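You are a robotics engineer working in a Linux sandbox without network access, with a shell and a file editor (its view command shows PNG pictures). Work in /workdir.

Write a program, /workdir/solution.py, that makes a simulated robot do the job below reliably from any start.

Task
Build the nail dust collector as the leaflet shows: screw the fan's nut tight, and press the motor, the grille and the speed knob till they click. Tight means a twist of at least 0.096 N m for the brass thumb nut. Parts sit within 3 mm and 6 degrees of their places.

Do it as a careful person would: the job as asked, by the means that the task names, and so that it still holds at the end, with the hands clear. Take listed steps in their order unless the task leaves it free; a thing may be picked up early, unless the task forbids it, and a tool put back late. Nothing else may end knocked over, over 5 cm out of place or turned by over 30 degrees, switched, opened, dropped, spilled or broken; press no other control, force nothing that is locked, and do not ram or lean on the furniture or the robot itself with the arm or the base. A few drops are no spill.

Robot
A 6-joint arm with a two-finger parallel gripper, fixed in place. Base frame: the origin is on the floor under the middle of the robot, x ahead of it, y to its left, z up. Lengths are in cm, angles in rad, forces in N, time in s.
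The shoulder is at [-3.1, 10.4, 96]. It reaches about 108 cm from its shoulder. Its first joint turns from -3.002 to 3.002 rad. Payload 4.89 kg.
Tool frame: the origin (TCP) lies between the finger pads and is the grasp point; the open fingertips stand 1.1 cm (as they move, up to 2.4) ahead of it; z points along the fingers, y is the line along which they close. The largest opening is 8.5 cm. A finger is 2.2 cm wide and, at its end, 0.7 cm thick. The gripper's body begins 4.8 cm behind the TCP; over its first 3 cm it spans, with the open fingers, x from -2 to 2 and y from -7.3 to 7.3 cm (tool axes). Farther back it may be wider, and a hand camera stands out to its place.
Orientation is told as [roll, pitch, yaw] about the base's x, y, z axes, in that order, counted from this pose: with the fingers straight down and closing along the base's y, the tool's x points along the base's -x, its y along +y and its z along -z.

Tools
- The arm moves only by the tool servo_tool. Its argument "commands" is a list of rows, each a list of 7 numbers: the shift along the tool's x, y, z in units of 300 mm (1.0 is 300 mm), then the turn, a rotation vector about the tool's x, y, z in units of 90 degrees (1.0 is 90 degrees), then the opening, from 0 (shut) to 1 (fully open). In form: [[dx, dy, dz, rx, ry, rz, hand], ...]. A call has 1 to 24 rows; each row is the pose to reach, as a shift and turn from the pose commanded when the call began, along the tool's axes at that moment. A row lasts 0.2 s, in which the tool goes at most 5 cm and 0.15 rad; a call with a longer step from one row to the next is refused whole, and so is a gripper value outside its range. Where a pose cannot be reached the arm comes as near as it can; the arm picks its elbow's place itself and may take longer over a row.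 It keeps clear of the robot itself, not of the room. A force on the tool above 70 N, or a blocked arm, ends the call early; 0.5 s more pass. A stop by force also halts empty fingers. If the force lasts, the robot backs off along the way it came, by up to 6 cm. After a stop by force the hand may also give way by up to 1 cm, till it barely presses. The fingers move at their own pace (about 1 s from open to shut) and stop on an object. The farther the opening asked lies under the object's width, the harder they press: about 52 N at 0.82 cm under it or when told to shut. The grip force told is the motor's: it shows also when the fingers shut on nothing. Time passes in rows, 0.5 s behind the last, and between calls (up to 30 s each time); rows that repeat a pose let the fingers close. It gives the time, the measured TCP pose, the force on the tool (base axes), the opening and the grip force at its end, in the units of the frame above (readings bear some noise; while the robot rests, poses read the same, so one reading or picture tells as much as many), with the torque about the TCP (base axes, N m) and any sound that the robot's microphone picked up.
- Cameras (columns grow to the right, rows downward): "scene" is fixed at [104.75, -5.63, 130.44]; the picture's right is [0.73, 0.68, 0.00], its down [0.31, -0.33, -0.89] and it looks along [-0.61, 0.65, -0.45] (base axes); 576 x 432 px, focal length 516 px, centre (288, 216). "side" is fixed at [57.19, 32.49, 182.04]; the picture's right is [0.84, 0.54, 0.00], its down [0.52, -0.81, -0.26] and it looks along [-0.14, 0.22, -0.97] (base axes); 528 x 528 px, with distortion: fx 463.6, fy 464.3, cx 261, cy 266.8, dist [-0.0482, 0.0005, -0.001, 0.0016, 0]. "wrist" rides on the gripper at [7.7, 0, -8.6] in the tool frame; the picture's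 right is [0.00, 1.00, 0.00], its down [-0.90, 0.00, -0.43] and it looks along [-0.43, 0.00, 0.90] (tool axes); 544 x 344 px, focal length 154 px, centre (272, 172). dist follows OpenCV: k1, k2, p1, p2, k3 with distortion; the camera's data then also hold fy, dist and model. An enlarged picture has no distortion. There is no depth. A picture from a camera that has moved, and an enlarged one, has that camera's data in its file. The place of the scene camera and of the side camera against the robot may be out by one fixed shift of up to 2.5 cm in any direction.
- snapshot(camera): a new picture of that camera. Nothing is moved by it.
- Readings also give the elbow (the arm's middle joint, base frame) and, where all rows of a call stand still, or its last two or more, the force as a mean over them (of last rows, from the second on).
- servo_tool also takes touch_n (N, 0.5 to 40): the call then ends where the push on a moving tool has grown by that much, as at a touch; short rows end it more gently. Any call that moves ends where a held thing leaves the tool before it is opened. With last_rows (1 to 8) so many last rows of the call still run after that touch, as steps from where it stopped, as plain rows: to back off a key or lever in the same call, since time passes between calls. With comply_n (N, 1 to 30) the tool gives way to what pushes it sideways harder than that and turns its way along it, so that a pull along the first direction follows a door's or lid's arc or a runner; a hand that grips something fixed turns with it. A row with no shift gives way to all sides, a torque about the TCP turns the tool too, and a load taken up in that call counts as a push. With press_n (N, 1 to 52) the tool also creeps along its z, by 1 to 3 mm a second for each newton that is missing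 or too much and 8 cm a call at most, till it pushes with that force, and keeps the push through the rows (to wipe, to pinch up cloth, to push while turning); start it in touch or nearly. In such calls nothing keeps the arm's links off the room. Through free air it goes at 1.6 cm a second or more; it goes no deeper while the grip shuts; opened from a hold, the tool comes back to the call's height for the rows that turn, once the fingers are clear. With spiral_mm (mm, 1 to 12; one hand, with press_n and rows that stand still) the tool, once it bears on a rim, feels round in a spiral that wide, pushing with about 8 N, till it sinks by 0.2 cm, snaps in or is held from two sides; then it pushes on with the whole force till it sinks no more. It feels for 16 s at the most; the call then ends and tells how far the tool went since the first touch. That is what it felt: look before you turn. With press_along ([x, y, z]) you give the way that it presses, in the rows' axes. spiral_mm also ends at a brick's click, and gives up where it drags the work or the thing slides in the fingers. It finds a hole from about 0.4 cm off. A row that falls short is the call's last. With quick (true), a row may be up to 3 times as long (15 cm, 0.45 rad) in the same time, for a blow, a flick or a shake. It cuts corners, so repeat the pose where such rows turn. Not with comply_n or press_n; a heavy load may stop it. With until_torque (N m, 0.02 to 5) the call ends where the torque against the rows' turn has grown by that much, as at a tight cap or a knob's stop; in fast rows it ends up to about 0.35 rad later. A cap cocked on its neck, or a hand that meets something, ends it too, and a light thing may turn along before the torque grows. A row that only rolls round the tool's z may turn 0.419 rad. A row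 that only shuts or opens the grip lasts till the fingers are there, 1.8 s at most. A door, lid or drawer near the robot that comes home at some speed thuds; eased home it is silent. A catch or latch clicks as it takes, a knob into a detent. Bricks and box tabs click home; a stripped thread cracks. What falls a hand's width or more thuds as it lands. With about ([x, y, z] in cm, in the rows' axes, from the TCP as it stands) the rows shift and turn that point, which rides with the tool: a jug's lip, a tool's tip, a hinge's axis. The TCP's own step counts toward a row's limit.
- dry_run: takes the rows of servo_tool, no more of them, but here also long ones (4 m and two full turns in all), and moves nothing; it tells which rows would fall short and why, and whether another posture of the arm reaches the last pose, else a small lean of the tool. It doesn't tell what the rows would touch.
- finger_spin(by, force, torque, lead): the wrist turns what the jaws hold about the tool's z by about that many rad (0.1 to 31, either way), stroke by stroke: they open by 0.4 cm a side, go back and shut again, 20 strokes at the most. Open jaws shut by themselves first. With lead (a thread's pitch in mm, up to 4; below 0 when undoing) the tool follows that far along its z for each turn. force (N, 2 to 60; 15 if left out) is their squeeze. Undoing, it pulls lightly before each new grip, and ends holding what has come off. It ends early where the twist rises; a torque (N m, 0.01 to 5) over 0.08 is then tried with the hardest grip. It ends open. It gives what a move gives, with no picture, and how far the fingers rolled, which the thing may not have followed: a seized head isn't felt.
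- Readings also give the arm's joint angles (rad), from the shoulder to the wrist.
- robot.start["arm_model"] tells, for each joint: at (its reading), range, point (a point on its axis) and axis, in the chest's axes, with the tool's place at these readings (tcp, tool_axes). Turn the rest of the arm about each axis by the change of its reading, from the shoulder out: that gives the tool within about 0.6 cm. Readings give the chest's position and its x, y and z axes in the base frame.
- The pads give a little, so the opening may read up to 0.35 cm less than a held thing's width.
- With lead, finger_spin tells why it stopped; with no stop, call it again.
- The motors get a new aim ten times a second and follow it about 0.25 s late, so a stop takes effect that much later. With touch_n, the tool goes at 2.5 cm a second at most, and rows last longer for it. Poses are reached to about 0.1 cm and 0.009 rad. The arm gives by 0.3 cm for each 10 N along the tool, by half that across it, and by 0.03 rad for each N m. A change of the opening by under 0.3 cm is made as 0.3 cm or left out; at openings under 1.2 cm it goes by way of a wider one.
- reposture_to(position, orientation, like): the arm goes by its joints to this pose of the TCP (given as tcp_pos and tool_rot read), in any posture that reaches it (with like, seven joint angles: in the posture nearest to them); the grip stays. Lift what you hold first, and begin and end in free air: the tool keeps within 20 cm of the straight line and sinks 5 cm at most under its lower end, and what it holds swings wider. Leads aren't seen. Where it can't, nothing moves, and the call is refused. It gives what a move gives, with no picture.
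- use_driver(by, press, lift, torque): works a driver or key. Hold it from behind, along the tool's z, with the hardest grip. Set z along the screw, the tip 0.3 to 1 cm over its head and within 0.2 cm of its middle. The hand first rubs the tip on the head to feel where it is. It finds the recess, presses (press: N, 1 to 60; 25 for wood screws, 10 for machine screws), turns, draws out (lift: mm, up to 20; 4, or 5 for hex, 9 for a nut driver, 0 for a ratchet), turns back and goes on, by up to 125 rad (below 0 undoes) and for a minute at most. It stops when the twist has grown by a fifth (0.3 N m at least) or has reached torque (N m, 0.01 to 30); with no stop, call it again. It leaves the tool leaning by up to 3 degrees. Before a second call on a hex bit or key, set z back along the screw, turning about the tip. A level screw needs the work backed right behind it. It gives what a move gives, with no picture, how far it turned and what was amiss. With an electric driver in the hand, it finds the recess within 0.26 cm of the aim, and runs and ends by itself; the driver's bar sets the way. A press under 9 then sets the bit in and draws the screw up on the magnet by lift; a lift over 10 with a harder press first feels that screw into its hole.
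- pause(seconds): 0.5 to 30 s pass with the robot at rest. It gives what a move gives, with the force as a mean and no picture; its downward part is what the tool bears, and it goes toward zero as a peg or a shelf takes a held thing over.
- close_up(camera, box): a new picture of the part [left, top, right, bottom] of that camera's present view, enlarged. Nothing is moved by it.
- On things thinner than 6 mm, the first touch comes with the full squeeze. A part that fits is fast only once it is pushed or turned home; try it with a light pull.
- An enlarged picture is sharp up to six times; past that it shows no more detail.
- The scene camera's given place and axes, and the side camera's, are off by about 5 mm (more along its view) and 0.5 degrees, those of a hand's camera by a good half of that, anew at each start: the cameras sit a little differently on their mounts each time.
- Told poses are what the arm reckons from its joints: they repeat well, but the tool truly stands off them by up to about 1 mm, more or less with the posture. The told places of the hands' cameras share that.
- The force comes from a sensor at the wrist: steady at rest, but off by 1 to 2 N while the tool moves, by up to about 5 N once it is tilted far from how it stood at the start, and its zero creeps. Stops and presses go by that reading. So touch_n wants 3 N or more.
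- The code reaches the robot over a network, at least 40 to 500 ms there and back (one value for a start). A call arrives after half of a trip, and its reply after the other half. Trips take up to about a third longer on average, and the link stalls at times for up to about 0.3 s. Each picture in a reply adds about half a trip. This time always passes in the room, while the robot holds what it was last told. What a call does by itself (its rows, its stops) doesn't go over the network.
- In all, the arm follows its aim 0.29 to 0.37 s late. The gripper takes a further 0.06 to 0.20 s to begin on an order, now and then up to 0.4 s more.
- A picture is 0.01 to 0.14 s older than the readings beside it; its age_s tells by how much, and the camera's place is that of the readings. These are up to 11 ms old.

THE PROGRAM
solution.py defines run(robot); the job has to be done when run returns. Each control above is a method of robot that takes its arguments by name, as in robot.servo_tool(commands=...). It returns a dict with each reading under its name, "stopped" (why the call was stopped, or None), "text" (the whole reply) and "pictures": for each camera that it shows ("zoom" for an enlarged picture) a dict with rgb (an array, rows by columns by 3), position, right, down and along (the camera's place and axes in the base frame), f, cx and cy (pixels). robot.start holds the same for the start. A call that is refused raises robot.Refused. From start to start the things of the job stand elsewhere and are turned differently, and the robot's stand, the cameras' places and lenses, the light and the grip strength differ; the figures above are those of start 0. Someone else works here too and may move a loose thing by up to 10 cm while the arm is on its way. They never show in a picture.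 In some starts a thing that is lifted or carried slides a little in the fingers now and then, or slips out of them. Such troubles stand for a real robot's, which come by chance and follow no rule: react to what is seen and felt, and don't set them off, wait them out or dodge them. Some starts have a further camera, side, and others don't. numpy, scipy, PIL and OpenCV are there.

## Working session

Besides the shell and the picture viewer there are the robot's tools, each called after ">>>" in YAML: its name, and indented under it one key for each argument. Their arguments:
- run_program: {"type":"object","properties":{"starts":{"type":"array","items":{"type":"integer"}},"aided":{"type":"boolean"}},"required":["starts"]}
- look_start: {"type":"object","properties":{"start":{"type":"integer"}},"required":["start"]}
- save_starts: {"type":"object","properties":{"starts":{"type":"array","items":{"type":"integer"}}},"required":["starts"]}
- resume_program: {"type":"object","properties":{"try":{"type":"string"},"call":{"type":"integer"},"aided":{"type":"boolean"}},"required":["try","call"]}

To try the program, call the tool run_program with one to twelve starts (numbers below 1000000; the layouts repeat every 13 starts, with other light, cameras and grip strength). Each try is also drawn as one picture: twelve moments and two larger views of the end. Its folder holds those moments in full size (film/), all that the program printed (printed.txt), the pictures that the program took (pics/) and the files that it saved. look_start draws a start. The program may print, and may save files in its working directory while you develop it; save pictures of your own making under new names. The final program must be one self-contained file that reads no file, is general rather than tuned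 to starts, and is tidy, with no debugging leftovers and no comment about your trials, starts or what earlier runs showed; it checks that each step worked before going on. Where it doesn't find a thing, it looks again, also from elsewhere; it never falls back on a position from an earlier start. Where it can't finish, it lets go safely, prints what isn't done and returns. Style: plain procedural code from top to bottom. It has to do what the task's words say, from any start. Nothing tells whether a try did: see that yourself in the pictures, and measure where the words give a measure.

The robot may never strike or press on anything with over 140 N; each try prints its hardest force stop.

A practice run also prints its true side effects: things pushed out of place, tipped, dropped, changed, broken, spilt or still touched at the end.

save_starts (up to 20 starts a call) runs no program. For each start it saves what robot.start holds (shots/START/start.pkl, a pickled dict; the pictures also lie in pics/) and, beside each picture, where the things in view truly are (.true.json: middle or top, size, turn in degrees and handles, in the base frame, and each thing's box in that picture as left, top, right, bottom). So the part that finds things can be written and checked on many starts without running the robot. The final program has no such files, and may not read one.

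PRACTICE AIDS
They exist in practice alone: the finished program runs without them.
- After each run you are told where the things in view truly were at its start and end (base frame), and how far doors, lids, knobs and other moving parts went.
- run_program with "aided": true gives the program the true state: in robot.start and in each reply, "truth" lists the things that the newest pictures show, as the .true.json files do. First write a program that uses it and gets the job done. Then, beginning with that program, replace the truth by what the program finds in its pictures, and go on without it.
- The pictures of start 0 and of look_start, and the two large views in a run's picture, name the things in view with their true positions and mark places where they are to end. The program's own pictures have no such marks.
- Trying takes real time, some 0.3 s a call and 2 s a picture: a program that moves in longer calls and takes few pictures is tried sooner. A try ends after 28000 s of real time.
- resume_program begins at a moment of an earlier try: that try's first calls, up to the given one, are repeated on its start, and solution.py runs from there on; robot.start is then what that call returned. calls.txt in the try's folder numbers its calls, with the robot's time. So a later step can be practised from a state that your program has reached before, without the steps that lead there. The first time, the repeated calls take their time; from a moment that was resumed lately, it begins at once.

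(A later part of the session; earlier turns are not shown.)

>>> run_program:
  starts: [89,90,91,92,93,94,95,96,97,98,99,100]

```text
start 89: the program ran to its end; ended at 734 s after 266 calls; force stops 0; side effects: none; picture: runs/033_start89/film.png
truly, at the start (base frame, cm): fan wheel middle [25.5, 52.4, 75.5], turned 60.0 degrees; finger guard middle [76.0, 71.5, 75.5], turned 0.0 degrees; pleated filter middle [33.1, 75.1, 76.0], turned 16.0 degrees; wrist pad middle [43.7, 51.7, 76.0], turned 39.0 degrees; fan motor middle [65.1, 56.3, 76.3], turned -154.0 degrees; brass thumb nut middle [63.0, 47.5, 75.1], turned -159.0 degrees; top grille middle [75.8, 55.7, 75.9], turned 0.0 degrees; speed knob middle [66.8, 63.0, 75.7], turned 0.0 degrees
truly, at the end (base frame, cm): fan wheel middle [51.9, 70.8, 78.1], turned 45.0 degrees; finger guard middle [52.0, 70.7, 80.8], turned 47.0 degrees; pleated filter middle [52.0, 70.6, 81.6], turned 16.0 degrees; wrist pad middle [52.0, 61.3, 81.5], turned 0.0 degrees; fan motor middle [52.0, 70.7, 77.6], turned 89.0 degrees; brass thumb nut middle [52.0, 70.7, 79.4], turned 163.0 degrees; top grille middle [52.0, 70.7, 82.1], turned 15.0 degrees; speed knob middle [60.2, 75.7, 82.0], turned 45.0 degrees; dust collector housing middle [52.0, 68.4, 78.4], turned 0.0 degrees; brown parts board middle [52.0, 63.5, 74.4], turned 0.0 degrees; dust collector leaflet middle [60.1, 96.1, 87.3], turned -4.0 degrees
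The dust collector is built.

start 90: the program ran to its end; ended at 599 s after 249 calls; force stops 0; side effects: none; picture: runs/033_start90/film.png
truly, at the start (base frame, cm): fan wheel middle [18.4, 44.4, 75.5], turned 53.0 degrees; finger guard middle [76.8, 63.7, 75.5], turned 94.0 degrees; pleated filter middle [16.4, 65.6, 76.0], turned -1.0 degrees; wrist pad middle [40.5, 42.3, 76.0], turned 3.0 degrees; fan motor middle [52.4, 36.6, 75.5], turned 26.0 degrees; brass thumb nut middle [28.4, 44.1, 75.3], turned 103.0 degrees; top grille middle [76.8, 42.8, 75.8], turned 48.0 degrees; speed knob middle [54.8, 44.0, 75.7], turned 45.0 degrees
truly, at the end (base frame, cm): fan wheel middle [46.9, 60.8, 78.1], turned 38.0 degrees; finger guard middle [47.1, 60.6, 80.8], turned 94.0 degrees; pleated filter middle [47.0, 60.6, 81.6], turned -31.0 degrees; wrist pad middle [47.0, 51.4, 81.5], turned 0.0 degrees; fan motor middle [47.0, 60.7, 77.6], turned 1.0 degrees; brass thumb nut middle [47.0, 60.7, 79.4], turned 122.0 degrees; top grille middle [47.0, 60.7, 82.1], turned 124.0 degrees; speed knob middle [55.2, 65.7, 82.0], turned 0.0 degrees; dust collector housing middle [47.0, 58.4, 78.4], turned 0.0 degrees; brown parts board middle [47.0, 53.5, 74.4], turned 0.0 degrees; dust collector leaflet middle [48.9, 86.5, 87.3], turned 11.0 degrees
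The dust collector is built.

start 91: the program ran to its end; ended at 588 s after 216 calls; force stops 0; side effects: none; picture: runs/033_start91/film.png
truly, at the start (base frame, cm): fan wheel middle [17.2, 53.7, 75.5], turned 59.0 degrees; finger guard middle [73.8, 74.2, 75.5], turned -142.0 degrees; pleated filter middle [26.1, 73.0, 76.0], turned -57.0 degrees; wrist pad middle [36.9, 51.1, 76.0], turned -148.0 degrees; fan motor middle [51.3, 45.2, 76.1], turned -123.0 degrees; brass thumb nut middle [57.7, 53.0, 75.3], turned 67.0 degrees; top grille middle [71.6, 51.8, 75.9], turned 50.0 degrees; speed knob middle [60.3, 66.6, 75.7], turned 89.0 degrees
truly, at the end (base frame, cm): fan wheel middle [46.9, 70.8, 78.1], turned 45.0 degrees; finger guard middle [47.0, 70.7, 80.8], turned -142.0 degrees; pleated filter middle [47.0, 70.7, 81.6], turned -72.0 degrees; wrist pad middle [46.9, 61.4, 81.5], turned 180.0 degrees; fan motor middle [47.0, 70.7, 77.6], turned 179.0 degrees; brass thumb nut middle [47.0, 70.7, 79.4], turned 46.0 degrees; top grille middle [47.0, 70.7, 82.1], turned 66.0 degrees; speed knob middle [55.2, 75.7, 82.0], turned -46.0 degrees; dust collector housing middle [47.0, 68.4, 78.4], turned 0.0 degrees; brown parts board middle [47.0, 63.5, 74.4], turned 0.0 degrees; dust collector leaflet middle [35.9, 94.4, 87.3], turned -6.0 degrees
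The dust collector is built.

start 92: the program ran to its end; ended at 649 s after 251 calls; force stops 0; side effects: none; picture: runs/033_start92/film.png
truly, at the start (base frame, cm): fan wheel middle [14.8, 65.3, 75.5], turned -13.0 degrees; finger guard middle [64.4, 84.1, 75.5], turned -112.0 degrees; pleated filter middle [22.9, 84.5, 76.0], turned -1.0 degrees; wrist pad middle [35.5, 62.3, 76.0], turned 3.0 degrees; fan motor middle [26.7, 71.8, 76.3], turned -145.0 degrees; brass thumb nut middle [55.3, 64.6, 75.3], turned 149.0 degrees; top grille middle [70.6, 64.9, 75.9], turned 97.0 degrees; speed knob middle [55.1, 69.8, 75.7], turned -155.0 degrees; brown parts board middle [42.0, 73.5, 74.4], turned 0.0 degrees; dust collector housing middle [42.0, 78.4, 78.4], turned 0.0 degrees
truly, at the end (base frame, cm): fan wheel middle [42.1, 80.8, 78.1], turned -30.0 degrees; finger guard middle [42.0, 80.7, 80.8], turned -112.0 degrees; pleated filter middle [42.0, 80.7, 81.6], turned -1.0 degrees; wrist pad middle [42.0, 71.3, 81.5], turned 0.0 degrees; fan motor middle [42.0, 80.7, 77.6], turned 1.0 degrees; brass thumb nut middle [42.0, 80.7, 79.4], turned 120.0 degrees; top grille middle [42.0, 80.7, 82.1], turned 114.0 degrees; speed knob middle [50.2, 85.7, 82.0], turned 103.0 degrees; dust collector housing middle [42.0, 78.4, 78.4], turned 0.0 degrees; brown parts board middle [42.0, 73.5, 74.4], turned 0.0 degrees; dust collector leaflet middle [46.7, 105.9, 87.3], turned 2.0 degrees
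The dust collector is built.

start 93: the program ran to its end; ended at 808 s after 313 calls; force stops 0; side effects: none; picture: runs/033_start93/film.png
truly, at the start (base frame, cm): fan wheel middle [15.5, 46.2, 75.6], turned -55.0 degrees; finger guard middle [68.2, 63.4, 75.5], turned -66.0 degrees; pleated filter middle [16.3, 64.4, 76.0], turned -172.0 degrees; wrist pad middle [33.1, 40.3, 76.0], turned -36.0 degrees; fan motor middle [30.7, 52.7, 76.3], turned 46.0 degrees; brass thumb nut middle [58.2, 45.3, 75.3], turned 160.0 degrees; top grille middle [74.6, 42.5, 75.9], turned 10.0 degrees; speed knob middle [57.4, 41.1, 75.7], turned 161.0 degrees
truly, at the end (base frame, cm): fan wheel middle [47.1, 60.8, 78.1], turned -9.0 degrees; finger guard middle [47.0, 60.7, 80.8], turned -49.0 degrees; pleated filter middle [47.0, 60.7, 81.6], turned -147.0 degrees; wrist pad middle [47.1, 51.3, 81.5], turned 0.0 degrees; fan motor middle [47.0, 60.7, 77.6], turned -91.0 degrees; brass thumb nut middle [47.0, 60.7, 79.4], turned 117.0 degrees; top grille middle [47.0, 60.7, 82.1], turned 104.0 degrees; speed knob middle [55.2, 65.7, 82.0], turned -180.0 degrees; dust collector housing middle [47.0, 58.4, 78.4], turned 0.0 degrees; brown parts board middle [47.0, 53.5, 74.4], turned 0.0 degrees; dust collector leaflet middle [52.1, 88.0, 87.3], turned 1.0 degrees
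The fan motor has slipped out of the fingers.
The finger guard has slipped out of the fingers.
The filter has slipped out of the fingers.
The dust collector is built.

start 94: the program ran to its end; ended at 728 s after 267 calls; force stops 0; side effects: none; picture: runs/033_start94/film.png
truly, at the start (base frame, cm): fan wheel middle [13.0, 51.6, 75.5], turned -6.0 degrees; finger guard middle [66.0, 66.5, 75.5], turned 0.0 degrees; pleated filter middle [13.7, 67.5, 76.0], turned 120.0 degrees; wrist pad middle [35.5, 47.3, 76.0], turned 3.0 degrees; fan motor middle [29.1, 61.9, 76.3], turned 63.0 degrees; brass thumb nut middle [44.5, 41.6, 74.5], turned 1.0 degrees; top grille middle [65.8, 50.7, 75.9], turned 0.0 degrees; speed knob middle [56.8, 58.0, 75.7], turned 0.0 degrees; dust collector housing middle [42.0, 63.4, 78.4], turned 0.0 degrees; brown parts board middle [42.0, 58.5, 74.4], turned 0.0 degrees
truly, at the end (base frame, cm): fan wheel middle [42.1, 65.8, 78.1], turned -21.0 degrees; finger guard middle [42.1, 65.7, 80.8], turned 0.0 degrees; pleated filter middle [42.0, 65.7, 81.6], turned 91.0 degrees; wrist pad middle [42.0, 56.4, 81.5], turned 0.0 degrees; fan motor middle [42.0, 65.7, 77.6], turned 90.0 degrees; brass thumb nut middle [42.0, 65.7, 79.4], turned -43.0 degrees; top grille middle [42.0, 65.7, 82.1], turned 15.0 degrees; speed knob middle [50.2, 70.7, 82.0], turned 45.0 degrees; dust collector housing middle [42.0, 63.4, 78.4], turned 0.0 degrees; brown parts board middle [42.0, 58.5, 74.4], turned 0.0 degrees; dust collector leaflet middle [55.3, 87.4, 87.3], turned 5.0 degrees
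The dust collector is built.

start 95: the program ran to its end; ended at 649 s after 248 calls; force stops 0; side effects: none; picture: runs/033_start95/film.png
truly, at the start (base frame, cm): fan wheel middle [16.7, 54.5, 75.5], turned 67.0 degrees; finger guard middle [66.5, 79.7, 75.5], turned 0.0 degrees; pleated filter middle [20.9, 79.7, 76.0], turned 160.0 degrees; wrist pad middle [35.5, 57.3, 76.0], turned 3.0 degrees; fan motor middle [48.6, 60.6, 76.3], turned 40.0 degrees; brass thumb nut middle [54.1, 54.1, 75.3], turned -121.0 degrees; top grille middle [71.0, 57.9, 75.8], turned 165.0 degrees; speed knob middle [55.7, 61.4, 75.7], turned 161.0 degrees; dust collector housing middle [42.0, 73.4, 78.4], turned 0.0 degrees; brown parts board middle [42.0, 68.5, 74.4], turned 0.0 degrees
truly, at the end (base frame, cm): fan wheel middle [41.9, 75.8, 78.1], turned 67.0 degrees; finger guard middle [42.1, 75.7, 80.8], turned 15.0 degrees; pleated filter middle [42.1, 75.7, 81.6], turned 145.0 degrees; wrist pad middle [42.1, 66.3, 81.5], turned 0.0 degrees; fan motor middle [42.0, 75.7, 77.6], turned -1.0 degrees; brass thumb nut middle [42.0, 75.7, 79.4], turned -113.0 degrees; top grille middle [42.0, 75.7, 82.1], turned -105.0 degrees; speed knob middle [50.2, 80.7, 82.0], turned -121.0 degrees; dust collector housing middle [42.0, 73.4, 78.4], turned 0.0 degrees; brown parts board middle [42.0, 68.5, 74.4], turned 0.0 degrees; dust collector leaflet middle [43.4, 101.0, 87.3], turned -4.0 degrees
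The dust collector is built.

start 96: the program ran to its end; ended at 718 s after 254 calls; force stops 0; side effects: none; picture: runs/033_start96/film.png
truly, at the start (base frame, cm): fan wheel middle [15.3, 50.6, 75.5], turned -156.0 degrees; finger guard middle [71.0, 66.5, 75.5], turned 0.0 degrees; pleated filter middle [17.9, 74.9, 75.9], turned 101.0 degrees; wrist pad middle [40.1, 43.2, 76.0], turned -24.0 degrees; fan motor middle [32.6, 62.3, 76.3], turned 44.0 degrees; brass thumb nut middle [62.0, 43.5, 75.3], turned 54.0 degrees; top grille middle [76.3, 47.6, 75.8], turned 67.0 degrees; speed knob middle [62.8, 52.4, 75.7], turned 14.0 degrees; dust collector housing middle [47.0, 63.4, 78.4], turned 0.0 degrees; brown parts board middle [47.0, 58.5, 74.4], turned 0.0 degrees
truly, at the end (base frame, cm): fan wheel middle [47.1, 65.7, 78.1], turned -111.0 degrees; finger guard middle [47.0, 65.7, 80.8], turned 0.0 degrees; pleated filter middle [47.0, 65.7, 81.6], turned 56.0 degrees; wrist pad middle [47.0, 56.4, 81.5], turned 0.0 degrees; fan motor middle [47.0, 65.7, 77.6], turned 180.0 degrees; brass thumb nut middle [47.0, 65.7, 79.4], turned 69.0 degrees; top grille middle [47.0, 65.7, 82.1], turned 141.0 degrees; speed knob middle [55.2, 70.7, 82.0], turned 45.0 degrees; dust collector housing middle [47.0, 63.4, 78.4], turned 0.0 degrees; brown parts board middle [47.0, 58.5, 74.4], turned 0.0 degrees; dust collector leaflet middle [49.3, 93.4, 87.3], turned -12.0 degrees
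The fan motor has slipped out of the fingers.
The dust collector is built.

start 97: the program ran to its end; ended at 635 s after 232 calls; force stops 0; side effects: none; picture: runs/033_start97/film.png
truly, at the start (base frame, cm): fan wheel middle [18.8, 45.5, 75.5], turned 50.0 degrees; finger guard middle [71.0, 66.5, 75.5], turned 0.0 degrees; pleated filter middle [22.6, 69.9, 76.0], turned 80.0 degrees; wrist pad middle [35.8, 46.0, 76.0], turned -157.0 degrees; fan motor middle [58.2, 48.0, 76.3], turned -79.0 degrees; brass thumb nut middle [57.0, 42.5, 75.1], turned 143.0 degrees; top grille middle [75.7, 48.7, 75.9], turned -38.0 degrees; speed knob middle [50.8, 46.2, 75.7], turned 115.0 degrees; dust collector housing middle [47.0, 63.4, 78.4], turned 0.0 degrees; brown parts board middle [47.0, 58.5, 74.4], turned 0.0 degrees
truly, at the end (base frame, cm): fan wheel middle [46.9, 65.8, 78.1], turned 35.0 degrees; finger guard middle [47.0, 65.7, 80.8], turned 0.0 degrees; pleated filter middle [47.0, 65.7, 81.6], turned 65.0 degrees; wrist pad middle [47.0, 56.4, 81.5], turned 180.0 degrees; fan motor middle [47.0, 65.7, 77.6], turned 89.0 degrees; brass thumb nut middle [47.0, 65.7, 79.4], turned 90.0 degrees; top grille middle [47.0, 65.7, 82.1], turned -22.0 degrees; speed knob middle [55.2, 70.7, 82.0], turned 116.0 degrees; dust collector housing middle [47.0, 63.4, 78.4], turned 0.0 degrees; brown parts board middle [47.0, 58.5, 74.4], turned 0.0 degrees; dust collector leaflet middle [56.0, 91.6, 87.3], turned 3.0 degrees
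The dust collector is built.

start 98: the program ran to its end; ended at 664 s after 263 calls; force stops 0; side effects: none; picture: runs/033_start98/film.png
truly, at the start (base frame, cm): fan wheel middle [24.2, 54.7, 75.5], turned 54.0 degrees; finger guard middle [71.0, 76.5, 75.5], turned 0.0 degrees; pleated filter middle [23.6, 79.3, 76.0], turned -150.0 degrees; wrist pad middle [43.1, 58.6, 76.0], turned 171.0 degrees; fan motor middle [54.6, 52.2, 75.6], turned -144.0 degrees; brass thumb nut middle [61.9, 60.5, 75.3], turned -7.0 degrees; top grille middle [75.3, 56.2, 75.8], turned 163.0 degrees; speed knob middle [61.8, 68.0, 75.7], turned 0.0 degrees
truly, at the end (base frame, cm): fan wheel middle [46.9, 75.8, 78.1], turned 60.0 degrees; finger guard middle [47.0, 75.7, 80.8], turned 15.0 degrees; pleated filter middle [47.1, 75.7, 81.6], turned -166.0 degrees; wrist pad middle [47.1, 66.4, 81.5], turned 180.0 degrees; fan motor middle [47.0, 75.7, 77.6], turned 0.0 degrees; brass thumb nut middle [47.0, 75.7, 79.4], turned 61.0 degrees; top grille middle [47.0, 75.7, 82.1], turned -105.0 degrees; speed knob middle [55.2, 80.7, 82.0], turned 60.0 degrees; dust collector housing middle [47.0, 73.4, 78.4], turned 0.0 degrees; brown parts board middle [47.0, 68.5, 74.4], turned 0.0 degrees; dust collector leaflet middle [53.7, 101.5, 87.3], turned 4.0 degrees
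The dust collector is built.

start 99: the program ran to its end; ended at 642 s after 249 calls; force stops 0; side effects: none; picture: runs/033_start99/film.png
truly, at the start (base frame, cm): fan wheel middle [15.8, 54.5, 75.5], turned 45.0 degrees; finger guard middle [76.2, 73.5, 75.5], turned 16.0 degrees; pleated filter middle [20.9, 78.8, 76.0], turned -89.0 degrees; wrist pad middle [40.5, 57.3, 76.0], turned 3.0 degrees; fan motor middle [57.1, 54.9, 76.3], turned 59.0 degrees; brass thumb nut middle [38.4, 52.3, 75.0], turned 26.0 degrees; top grille middle [73.7, 56.3, 75.9], turned -66.0 degrees; speed knob middle [51.0, 60.4, 75.7], turned 150.0 degrees
truly, at the end (base frame, cm): fan wheel middle [46.9, 75.8, 78.1], turned 45.0 degrees; finger guard middle [47.0, 75.7, 80.8], turned 31.0 degrees; pleated filter middle [47.0, 75.7, 81.6], turned -103.0 degrees; wrist pad middle [47.0, 66.4, 81.5], turned 0.0 degrees; fan motor middle [47.0, 75.7, 77.6], turned 90.0 degrees; brass thumb nut middle [47.0, 75.7, 79.4], turned -5.0 degrees; top grille middle [47.0, 75.7, 82.1], turned 23.0 degrees; speed knob middle [55.2, 80.7, 82.0], turned 151.0 degrees; dust collector housing middle [47.0, 73.4, 78.4], turned 0.0 degrees; brown parts board middle [47.0, 68.5, 74.4], turned 0.0 degrees; dust collector leaflet middle [54.1, 101.6, 87.3], turned 7.0 degrees
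The dust collector is built.

start 100: the program ran to its end; ended at 685 s after 249 calls; force stops 0; side effects: none; picture: runs/033_start100/film.png
truly, at the start (base frame, cm): fan wheel middle [27.9, 48.0, 75.5], turned -87.0 degrees; finger guard middle [82.9, 71.1, 75.5], turned -93.0 degrees; pleated filter middle [32.3, 68.4, 76.0], turned -38.0 degrees; wrist pad middle [42.2, 45.2, 76.0], turned -48.0 degrees; fan motor middle [66.4, 62.7, 76.3], turned -23.0 degrees; brass thumb nut middle [64.8, 44.7, 75.3], turned 113.0 degrees; top grille middle [81.8, 49.0, 75.9], turned 115.0 degrees; speed knob middle [52.2, 47.6, 75.7], turned 11.0 degrees; wrist cushion middle [-15.3, 60.9, 75.9], turned 2.0 degrees
truly, at the end (base frame, cm): fan wheel middle [52.1, 65.7, 78.1], turned -90.0 degrees; finger guard middle [52.0, 65.7, 80.8], turned -138.0 degrees; pleated filter middle [52.0, 65.7, 81.6], turned -53.0 degrees; wrist pad middle [52.0, 56.3, 81.5], turned 0.0 degrees; fan motor middle [52.0, 65.7, 77.6], turned 0.0 degrees; brass thumb nut middle [52.0, 65.7, 79.4], turned 136.0 degrees; top grille middle [52.0, 65.7, 82.1], turned 133.0 degrees; speed knob middle [60.2, 70.7, 82.0], turned 0.0 degrees; dust collector housing middle [52.0, 63.4, 78.4], turned 0.0 degrees; brown parts board middle [52.0, 58.5, 74.4], turned 0.0 degrees; dust collector leaflet middle [50.0, 91.2, 87.3], turned -9.0 degrees
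The dust collector is built.
```

View /workdir/runs/033_start93/film.png

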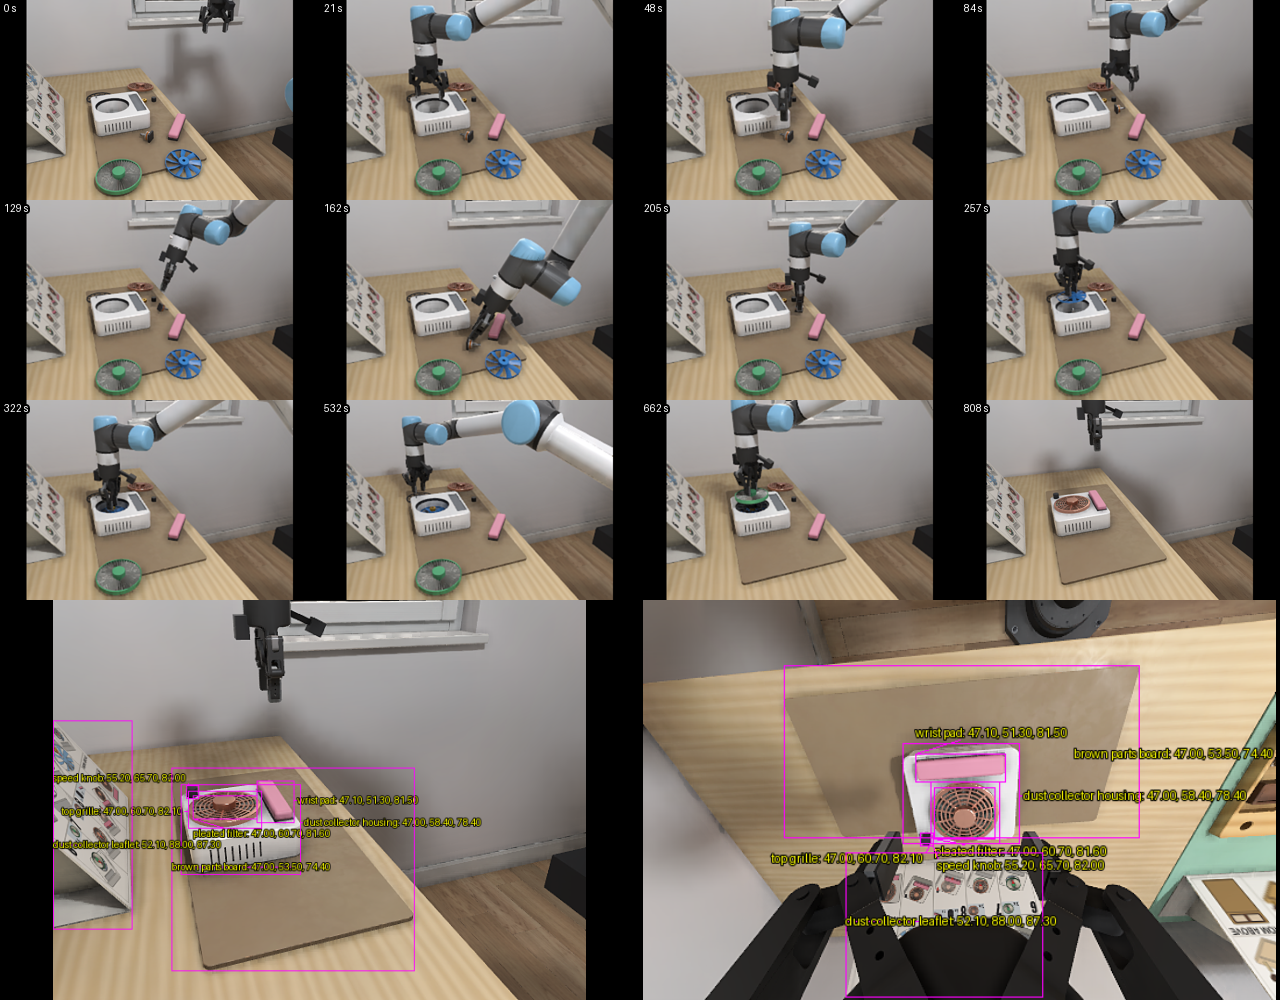

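>>> run_program:
  starts: [101,20417,31337,48213,57001,64822,73159,88888,123457,250001,606060,999983]

```text
start 101: the program ran to its end; ended at 605 s after 246 calls; force stops 0; side effects: none; picture: runs/034_start101/film.png
truly, at the start (base frame, cm): fan wheel middle [27.6, 47.4, 75.5], turned -147.0 degrees; finger guard middle [81.0, 66.5, 75.5], turned 0.0 degrees; pleated filter middle [30.8, 72.5, 76.0], turned -85.0 degrees; wrist pad middle [52.8, 49.2, 76.0], turned -179.0 degrees; fan motor middle [65.5, 40.6, 76.1], turned -72.0 degrees; brass thumb nut middle [42.6, 46.8, 75.3], turned 70.0 degrees; top grille middle [84.1, 49.4, 75.9], turned 119.0 degrees; speed knob middle [72.7, 50.5, 75.7], turned -90.0 degrees
truly, at the end (base frame, cm): fan wheel middle [57.1, 65.6, 78.1], turned -147.0 degrees; finger guard middle [57.0, 65.7, 80.8], turned 2.0 degrees; pleated filter middle [57.0, 65.7, 81.6], turned -100.0 degrees; wrist pad middle [57.0, 56.4, 81.5], turned -180.0 degrees; fan motor middle [57.0, 65.7, 77.6], turned -91.0 degrees; brass thumb nut middle [57.0, 65.7, 79.4], turned 90.0 degrees; top grille middle [57.0, 65.7, 82.1], turned 135.0 degrees; speed knob middle [65.2, 70.7, 82.0], turned -45.0 degrees; dust collector housing middle [57.0, 63.4, 78.4], turned 0.0 degrees; brown parts board middle [57.0, 58.5, 74.4], turned 0.0 degrees; dust collector leaflet middle [66.1, 90.3, 87.3], turned -11.0 degrees
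The finger guard has slipped out of the fingers.
The dust collector is built.

start 20417: the program ran to its end; ended at 612 s after 247 calls; force stops 0; side effects: none; picture: runs/034_start20417/film.png
truly, at the start (base frame, cm): fan wheel middle [24.2, 54.7, 75.5], turned 54.0 degrees; finger guard middle [71.0, 76.5, 75.5], turned 0.0 degrees; pleated filter middle [23.6, 79.3, 76.0], turned -150.0 degrees; wrist pad middle [43.1, 58.6, 76.0], turned 171.0 degrees; fan motor middle [54.6, 52.2, 75.6], turned -144.0 degrees; brass thumb nut middle [61.9, 60.5, 75.3], turned -7.0 degrees; top grille middle [75.3, 56.2, 75.8], turned 163.0 degrees; speed knob middle [61.8, 68.0, 75.7], turned 0.0 degrees
truly, at the end (base frame, cm): fan wheel middle [46.9, 75.8, 78.1], turned 54.0 degrees; finger guard middle [47.0, 75.6, 80.8], turned 15.0 degrees; pleated filter middle [47.1, 75.6, 81.6], turned -180.0 degrees; wrist pad middle [47.1, 66.3, 81.5], turned 180.0 degrees; fan motor middle [47.0, 75.7, 77.6], turned 1.0 degrees; brass thumb nut middle [47.0, 75.7, 79.4], turned 39.0 degrees; top grille middle [47.0, 75.7, 82.1], turned -105.0 degrees; speed knob middle [55.2, 80.7, 82.0], turned 60.0 degrees; dust collector housing middle [47.0, 73.4, 78.4], turned 0.0 degrees; brown parts board middle [47.0, 68.5, 74.4], turned 0.0 degrees; dust collector leaflet middle [53.6, 101.5, 87.3], turned 4.0 degrees
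The dust collector is built.

start 31337: the program ran to its end; ended at 857 s after 322 calls; force stops 0; side effects: none; picture: runs/034_start31337/film.png
truly, at the start (base frame, cm): fan wheel middle [24.2, 54.7, 75.5], turned 54.0 degrees; finger guard middle [71.0, 76.5, 75.5], turned 0.0 degrees; pleated filter middle [23.6, 79.3, 76.0], turned -150.0 degrees; wrist pad middle [43.1, 58.6, 76.0], turned 171.0 degrees; fan motor middle [54.6, 52.2, 75.6], turned -144.0 degrees; brass thumb nut middle [61.9, 60.5, 75.3], turned -7.0 degrees; top grille middle [75.3, 56.2, 75.8], turned 163.0 degrees; speed knob middle [61.8, 68.0, 75.7], turned 0.0 degrees
truly, at the end (base frame, cm): fan wheel middle [46.9, 75.8, 78.1], turned 54.0 degrees; finger guard middle [47.0, 75.7, 80.8], turned 31.0 degrees; pleated filter middle [47.1, 75.7, 81.6], turned -165.0 degrees; wrist pad middle [47.0, 66.4, 81.5], turned 180.0 degrees; fan motor middle [47.0, 75.7, 77.6], turned 91.0 degrees; brass thumb nut middle [47.0, 75.7, 79.4], turned 53.0 degrees; top grille middle [47.0, 75.7, 82.1], turned -106.0 degrees; speed knob middle [55.2, 80.7, 82.0], turned 61.0 degrees; dust collector housing middle [47.0, 73.4, 78.4], turned 0.0 degrees; brown parts board middle [47.0, 68.5, 74.4], turned 0.0 degrees; dust collector leaflet middle [53.7, 101.5, 87.3], turned 4.0 degrees
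The fan motor has slipped out of the fingers.
The fan motor has slipped out of the fingers.
The dust collector is built.

start 48213: the program ran to its end; ended at 878 s after 329 calls; force stops 0; side effects: none; picture: runs/034_start48213/film.png
truly, at the start (base frame, cm): fan wheel middle [27.9, 48.0, 75.5], turned -87.0 degrees; finger guard middle [82.9, 71.1, 75.5], turned -93.0 degrees; pleated filter middle [32.3, 68.4, 76.0], turned -38.0 degrees; wrist pad middle [42.2, 45.2, 76.0], turned -48.0 degrees; fan motor middle [66.3, 62.7, 76.3], turned -23.0 degrees; brass thumb nut middle [64.8, 44.7, 75.3], turned 113.0 degrees; top grille middle [81.8, 49.0, 75.9], turned 115.0 degrees; speed knob middle [52.2, 47.6, 75.7], turned 11.0 degrees
truly, at the end (base frame, cm): fan wheel middle [52.0, 65.6, 78.1], turned 174.0 degrees; finger guard middle [52.0, 65.7, 80.8], turned -123.0 degrees; pleated filter middle [52.0, 65.7, 81.6], turned -53.0 degrees; wrist pad middle [52.0, 56.4, 81.5], turned 0.0 degrees; fan motor middle [52.0, 65.7, 77.6], turned 0.0 degrees; brass thumb nut middle [52.0, 65.7, 79.4], turned 134.0 degrees; top grille middle [52.0, 65.7, 82.1], turned 133.0 degrees; speed knob middle [60.2, 70.7, 82.0], turned -45.0 degrees; dust collector housing middle [52.0, 63.4, 78.4], turned 0.0 degrees; brown parts board middle [52.0, 58.5, 74.4], turned 0.0 degrees; dust collector leaflet middle [49.9, 91.2, 87.3], turned -9.0 degrees
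The fan motor has slipped out of the fingers.
The fan wheel has slipped out of the fingers.
The thumb nut has slipped out of the fingers.
The dust collector is built.

start 57001: the program ran to its end; ended at 695 s after 260 calls; force stops 0; side effects: none; picture: runs/034_start57001/film.png
truly, at the start (base frame, cm): fan wheel middle [27.9, 48.0, 75.5], turned -87.0 degrees; finger guard middle [82.9, 71.1, 75.5], turned -93.0 degrees; pleated filter middle [32.3, 68.4, 76.0], turned -38.0 degrees; wrist pad middle [42.2, 45.2, 76.0], turned -48.0 degrees; fan motor middle [66.4, 62.7, 76.3], turned -23.0 degrees; brass thumb nut middle [64.8, 44.7, 75.3], turned 113.0 degrees; top grille middle [81.8, 49.0, 75.9], turned 115.0 degrees; speed knob middle [52.2, 47.6, 75.7], turned 11.0 degrees
truly, at the end (base frame, cm): fan wheel middle [52.2, 65.7, 78.1], turned -89.0 degrees; finger guard middle [52.0, 65.7, 80.8], turned -138.0 degrees; pleated filter middle [52.0, 65.7, 81.6], turned -53.0 degrees; wrist pad middle [52.0, 56.3, 81.5], turned -180.0 degrees; fan motor middle [52.0, 65.7, 77.6], turned -91.0 degrees; brass thumb nut middle [52.0, 65.7, 79.4], turned 151.0 degrees; top grille middle [52.0, 65.7, 82.1], turned 133.0 degrees; speed knob middle [60.2, 70.7, 82.0], turned 0.0 degrees; dust collector housing middle [52.0, 63.4, 78.4], turned 0.0 degrees; brown parts board middle [52.0, 58.5, 74.4], turned 0.0 degrees; dust collector leaflet middle [50.0, 91.2, 87.3], turned -9.0 degrees
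The dust collector is built.

start 64822: the program ran to its end; ended at 658 s after 264 calls; force stops 0; side effects: none; picture: runs/034_start64822/film.png
truly, at the start (base frame, cm): fan wheel middle [16.7, 54.5, 75.5], turned 67.0 degrees; finger guard middle [66.5, 79.7, 75.5], turned 0.0 degrees; pleated filter middle [20.9, 79.7, 76.0], turned 160.0 degrees; wrist pad middle [35.5, 57.3, 76.0], turned 3.0 degrees; fan motor middle [48.6, 60.6, 76.3], turned 40.0 degrees; brass thumb nut middle [54.1, 54.1, 75.3], turned -121.0 degrees; top grille middle [71.0, 57.9, 75.8], turned 165.0 degrees; speed knob middle [55.7, 61.4, 75.7], turned 161.0 degrees
truly, at the end (base frame, cm): fan wheel middle [41.9, 75.8, 78.1], turned 66.0 degrees; finger guard middle [42.1, 75.7, 80.8], turned 15.0 degrees; pleated filter middle [42.1, 75.7, 81.6], turned 145.0 degrees; wrist pad middle [42.0, 66.3, 81.5], turned 0.0 degrees; fan motor middle [42.0, 75.7, 77.6], turned -1.0 degrees; brass thumb nut middle [42.0, 75.7, 79.4], turned -91.0 degrees; top grille middle [42.0, 75.7, 82.1], turned -105.0 degrees; speed knob middle [50.2, 80.7, 82.0], turned -119.0 degrees; dust collector housing middle [42.0, 73.4, 78.4], turned 0.0 degrees; brown parts board middle [42.0, 68.5, 74.4], turned 0.0 degrees; dust collector leaflet middle [43.4, 101.0, 87.3], turned -4.0 degrees
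The dust collector is built.

start 73159: the program ran to its end; ended at 665 s after 249 calls; force stops 0; side effects: none; picture: runs/034_start73159/film.png
truly, at the start (base frame, cm): fan wheel middle [15.8, 54.5, 75.5], turned 45.0 degrees; finger guard middle [76.2, 73.5, 75.5], turned 16.0 degrees; pleated filter middle [20.9, 78.8, 76.0], turned -89.0 degrees; wrist pad middle [40.5, 57.3, 76.0], turned 3.0 degrees; fan motor middle [57.1, 54.9, 76.3], turned 59.0 degrees; brass thumb nut middle [38.4, 52.2, 75.0], turned 26.0 degrees; top grille middle [73.7, 56.3, 75.9], turned -66.0 degrees; speed knob middle [51.0, 60.4, 75.7], turned 150.0 degrees; wrist cushion middle [-20.3, 70.9, 75.9], turned 2.0 degrees
truly, at the end (base frame, cm): fan wheel middle [47.0, 75.8, 78.1], turned 30.0 degrees; finger guard middle [47.1, 75.6, 80.8], turned 31.0 degrees; pleated filter middle [47.1, 75.7, 81.6], turned -119.0 degrees; wrist pad middle [47.0, 66.4, 81.5], turned 0.0 degrees; fan motor middle [47.0, 75.7, 77.6], turned 91.0 degrees; brass thumb nut middle [47.0, 75.7, 79.4], turned -4.0 degrees; top grille middle [47.0, 75.7, 82.1], turned 37.0 degrees; speed knob middle [55.3, 80.7, 82.0], turned 151.0 degrees; dust collector housing middle [47.0, 73.4, 78.4], turned 0.0 degrees; brown parts board middle [47.0, 68.5, 74.4], turned 0.0 degrees; dust collector leaflet middle [54.1, 101.5, 87.3], turned 7.0 degrees
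The dust collector is built.

start 88888: the program ran to its end; ended at 684 s after 246 calls; force stops 0; side effects: none; picture: runs/034_start88888/film.png
truly, at the start (base frame, cm): fan wheel middle [24.2, 54.7, 75.5], turned 54.0 degrees; finger guard middle [71.0, 76.5, 75.5], turned 0.0 degrees; pleated filter middle [23.6, 79.3, 76.0], turned -150.0 degrees; wrist pad middle [43.1, 58.6, 76.0], turned 171.0 degrees; fan motor middle [54.6, 52.2, 75.6], turned -144.0 degrees; brass thumb nut middle [61.9, 60.5, 75.3], turned -7.0 degrees; top grille middle [75.3, 56.2, 75.8], turned 163.0 degrees; speed knob middle [61.8, 68.0, 75.7], turned 0.0 degrees
truly, at the end (base frame, cm): fan wheel middle [46.9, 75.7, 78.1], turned 54.0 degrees; finger guard middle [47.1, 75.7, 80.8], turned 15.0 degrees; pleated filter middle [47.1, 75.7, 81.6], turned -180.0 degrees; wrist pad middle [47.0, 66.3, 81.5], turned 180.0 degrees; fan motor middle [47.0, 75.7, 77.6], turned 1.0 degrees; brass thumb nut middle [47.0, 75.7, 79.4], turned 61.0 degrees; top grille middle [47.0, 75.7, 82.1], turned -106.0 degrees; speed knob middle [55.2, 80.7, 82.0], turned 60.0 degrees; dust collector housing middle [47.0, 73.4, 78.4], turned 0.0 degrees; brown parts board middle [47.0, 68.5, 74.4], turned 0.0 degrees; dust collector leaflet middle [53.7, 101.5, 87.3], turned 4.0 degrees
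The dust collector is built.

start 123457: the program ran to its end; ended at 622 s after 248 calls; force stops 0; side effects: none; picture: runs/034_start123457/film.png
truly, at the start (base frame, cm): fan wheel middle [27.9, 48.0, 75.5], turned -87.0 degrees; finger guard middle [82.9, 71.1, 75.5], turned -93.0 degrees; pleated filter middle [32.3, 68.4, 76.0], turned -38.0 degrees; wrist pad middle [42.2, 45.2, 76.0], turned -48.0 degrees; fan motor middle [66.3, 62.7, 76.3], turned -23.0 degrees; brass thumb nut middle [64.8, 44.7, 75.3], turned 113.0 degrees; top grille middle [81.8, 49.0, 75.9], turned 115.0 degrees; speed knob middle [52.2, 47.6, 75.7], turned 11.0 degrees
truly, at the end (base frame, cm): fan wheel middle [52.1, 65.6, 78.1], turned -88.0 degrees; finger guard middle [52.0, 65.7, 80.8], turned -138.0 degrees; pleated filter middle [52.0, 65.7, 81.6], turned -53.0 degrees; wrist pad middle [52.0, 56.3, 81.5], turned -180.0 degrees; fan motor middle [52.0, 65.7, 77.6], turned -89.0 degrees; brass thumb nut middle [52.0, 65.7, 79.4], turned 136.0 degrees; top grille middle [52.0, 65.7, 82.1], turned 134.0 degrees; speed knob middle [60.2, 70.7, 82.0], turned -2.0 degrees; dust collector housing middle [52.0, 63.4, 78.4], turned 0.0 degrees; brown parts board middle [52.0, 58.5, 74.4], turned 0.0 degrees; dust collector leaflet middle [49.9, 91.2, 87.3], turned -9.0 degrees
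The dust collector is built.

start 250001: the program ran to its end; ended at 750 s after 270 calls; force stops 0; side effects: none; picture: runs/034_start250001/film.png
truly, at the start (base frame, cm): fan wheel middle [25.5, 52.4, 75.5], turned 60.0 degrees; finger guard middle [76.0, 71.5, 75.5], turned 0.0 degrees; pleated filter middle [33.1, 75.1, 76.0], turned 16.0 degrees; wrist pad middle [43.7, 51.7, 76.0], turned 39.0 degrees; fan motor middle [65.1, 56.3, 76.3], turned -154.0 degrees; brass thumb nut middle [63.0, 47.5, 75.1], turned -159.0 degrees; top grille middle [75.8, 55.7, 75.9], turned 0.0 degrees; speed knob middle [66.8, 63.0, 75.7], turned 0.0 degrees; wrist cushion middle [-15.3, 65.9, 75.9], turned 2.0 degrees; walnut bridge middle [-21.0, 73.6, 75.6], turned 1.0 degrees; bamboo tray middle [-21.0, 71.1, 75.1], turned 0.0 degrees
truly, at the end (base frame, cm): fan wheel middle [51.9, 70.8, 78.1], turned 45.0 degrees; finger guard middle [52.1, 70.6, 80.8], turned 0.0 degrees; pleated filter middle [52.0, 70.7, 81.6], turned 16.0 degrees; wrist pad middle [52.1, 61.4, 81.5], turned 0.0 degrees; fan motor middle [52.0, 70.7, 77.6], turned -1.0 degrees; brass thumb nut middle [52.0, 70.7, 79.4], turned 167.0 degrees; top grille middle [52.0, 70.7, 82.1], turned 15.0 degrees; speed knob middle [60.3, 75.7, 82.0], turned 57.0 degrees; dust collector housing middle [52.0, 68.4, 78.4], turned 0.0 degrees; brown parts board middle [52.0, 63.5, 74.4], turned 0.0 degrees; dust collector leaflet middle [60.2, 96.1, 87.3], turned -4.0 degrees
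The fan motor has slipped out of the fingers.
The dust collector is built.

start 606060: the program ran to its end; ended at 553 s after 215 calls; force stops 0; side effects: none; picture: runs/034_start606060/film.png
truly, at the start (base frame, cm): fan wheel middle [17.2, 53.7, 75.5], turned 59.0 degrees; finger guard middle [73.8, 74.2, 75.5], turned -142.0 degrees; pleated filter middle [26.1, 73.0, 76.0], turned -57.0 degrees; wrist pad middle [36.9, 51.1, 76.0], turned -148.0 degrees; fan motor middle [51.3, 45.2, 76.1], turned -123.0 degrees; brass thumb nut middle [57.7, 53.0, 75.3], turned 67.0 degrees; top grille middle [71.6, 51.8, 75.9], turned 50.0 degrees; speed knob middle [60.3, 66.6, 75.7], turned 89.0 degrees
truly, at the end (base frame, cm): fan wheel middle [46.9, 70.8, 78.1], turned 44.0 degrees; finger guard middle [47.0, 70.7, 80.8], turned -142.0 degrees; pleated filter middle [47.0, 70.7, 81.6], turned -72.0 degrees; wrist pad middle [46.9, 61.4, 81.5], turned -180.0 degrees; fan motor middle [47.0, 70.7, 77.6], turned 179.0 degrees; brass thumb nut middle [47.0, 70.7, 79.4], turned 45.0 degrees; top grille middle [47.0, 70.7, 82.1], turned 66.0 degrees; speed knob middle [55.2, 75.7, 82.0], turned -32.0 degrees; dust collector housing middle [47.0, 68.4, 78.4], turned 0.0 degrees; brown parts board middle [47.0, 63.5, 74.4], turned 0.0 degrees; dust collector leaflet middle [35.9, 94.4, 87.3], turned -6.0 degrees
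The dust collector is built.

start 999983: the program ran to its end; ended at 807 s after 336 calls; force stops 0; side effects: none; picture: runs/034_start999983/film.png
truly, at the start (base frame, cm): fan wheel middle [27.6, 47.4, 75.5], turned -147.0 degrees; finger guard middle [81.0, 66.5, 75.5], turned 0.0 degrees; pleated filter middle [30.8, 72.5, 76.0], turned -85.0 degrees; wrist pad middle [52.8, 49.2, 76.0], turned -179.0 degrees; fan motor middle [65.6, 40.5, 76.1], turned -72.0 degrees; brass thumb nut middle [42.6, 46.8, 75.3], turned 70.0 degrees; top grille middle [84.1, 49.4, 75.9], turned 118.0 degrees; speed knob middle [72.7, 50.5, 75.7], turned -90.0 degrees; dust collector housing middle [57.0, 63.4, 78.4], turned 0.0 degrees; brown parts board middle [57.0, 58.5, 74.4], turned 0.0 degrees
truly, at the end (base frame, cm): fan wheel middle [57.1, 65.5, 78.1], turned -147.0 degrees; finger guard middle [57.0, 65.6, 80.8], turned 0.0 degrees; pleated filter middle [57.0, 65.6, 81.6], turned -96.0 degrees; wrist pad middle [57.0, 56.4, 81.5], turned -180.0 degrees; fan motor middle [57.0, 65.7, 77.6], turned -91.0 degrees; brass thumb nut middle [57.0, 65.7, 79.4], turned 147.0 degrees; top grille middle [57.0, 65.7, 82.1], turned 134.0 degrees; speed knob middle [65.2, 70.7, 82.0], turned -45.0 degrees; dust collector housing middle [57.0, 63.4, 78.4], turned 0.0 degrees; brown parts board middle [57.0, 58.5, 74.4], turned 0.0 degrees; dust collector leaflet middle [66.2, 90.3, 87.3], turned -11.0 degrees
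The thumb nut has slipped out of the fingers.
The wrist pad has slipped out of the fingers.
The dust collector is built.
```

View /workdir/runs/034_start999983/film.png

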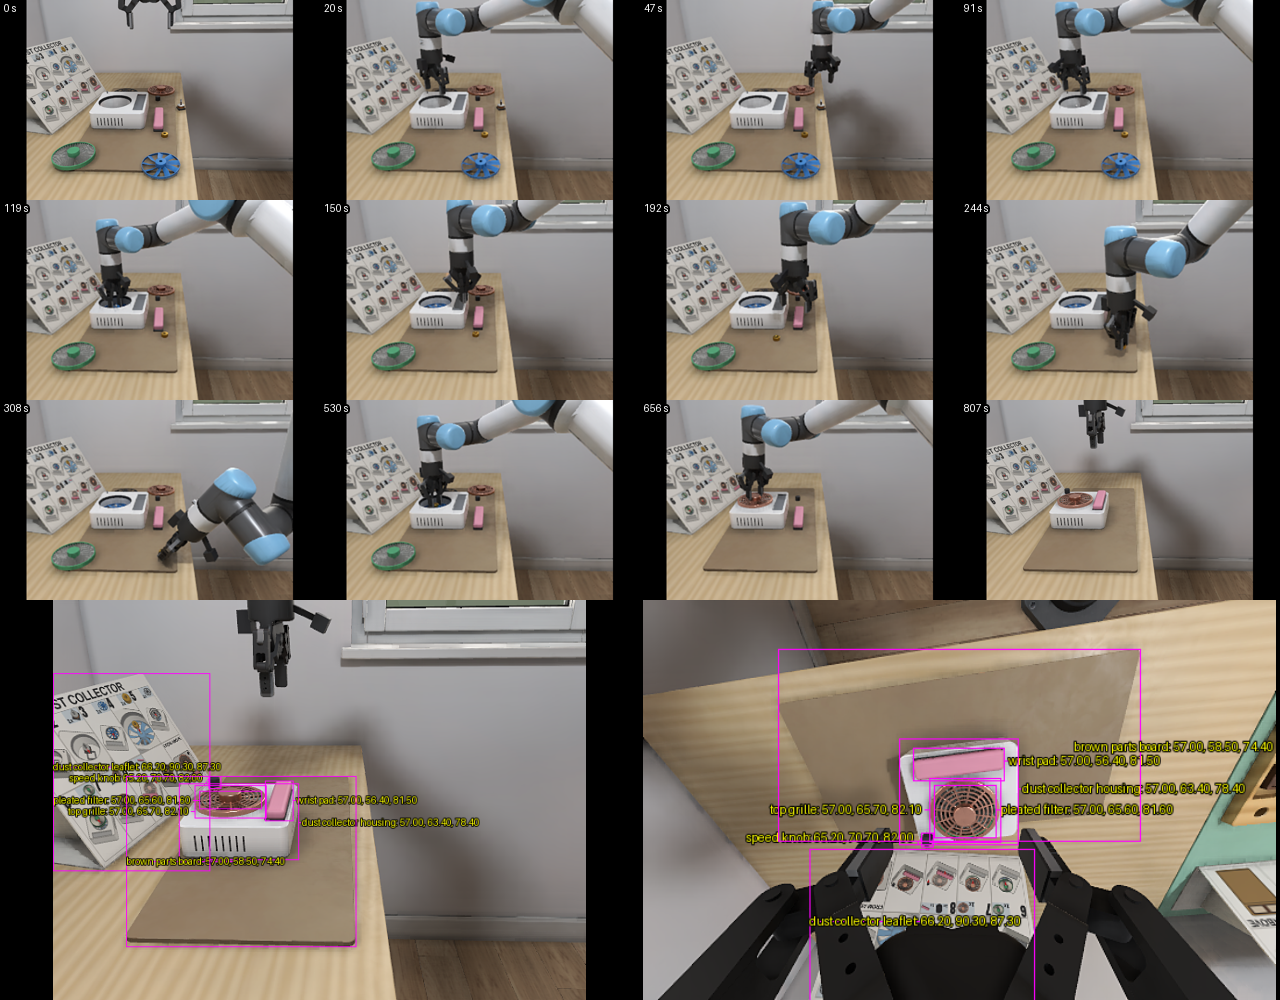

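```bash
cd /workdir && cmp solution.py runs/034_start999983/solution.py && cmp solution.py runs/033_start89/solution.py && echo same; grep -nE "^import|^from|open\(|pickle|truth|print\(" solution.py; cat runs/03[34]_*/printed.txt | sort | uniq -c; grep -l slipped runs/03[34]_*/printed.txt | wc -l
```

```text
same
6:import itertools
8:import cv2
9:import numpy as np
10:from scipy.spatial.transform import Rotation
1457:        print(f"The {PARTS[name]['label']} has slipped out of the fingers.")
1523:            print("The robot refused a call:", refusal)
1527:    print("Not done: " + ", ".join(left) + "." if left else "The dust collector is built.")
     24 The dust collector is built.
      6 The fan motor has slipped out of the fingers.
      1 The fan wheel has slipped out of the fingers.
      1 The filter has slipped out of the fingers.
      2 The finger guard has slipped out of the fingers.
      2 The thumb nut has slipped out of the fingers.
      1 The wrist pad has slipped out of the fingers.
7
```

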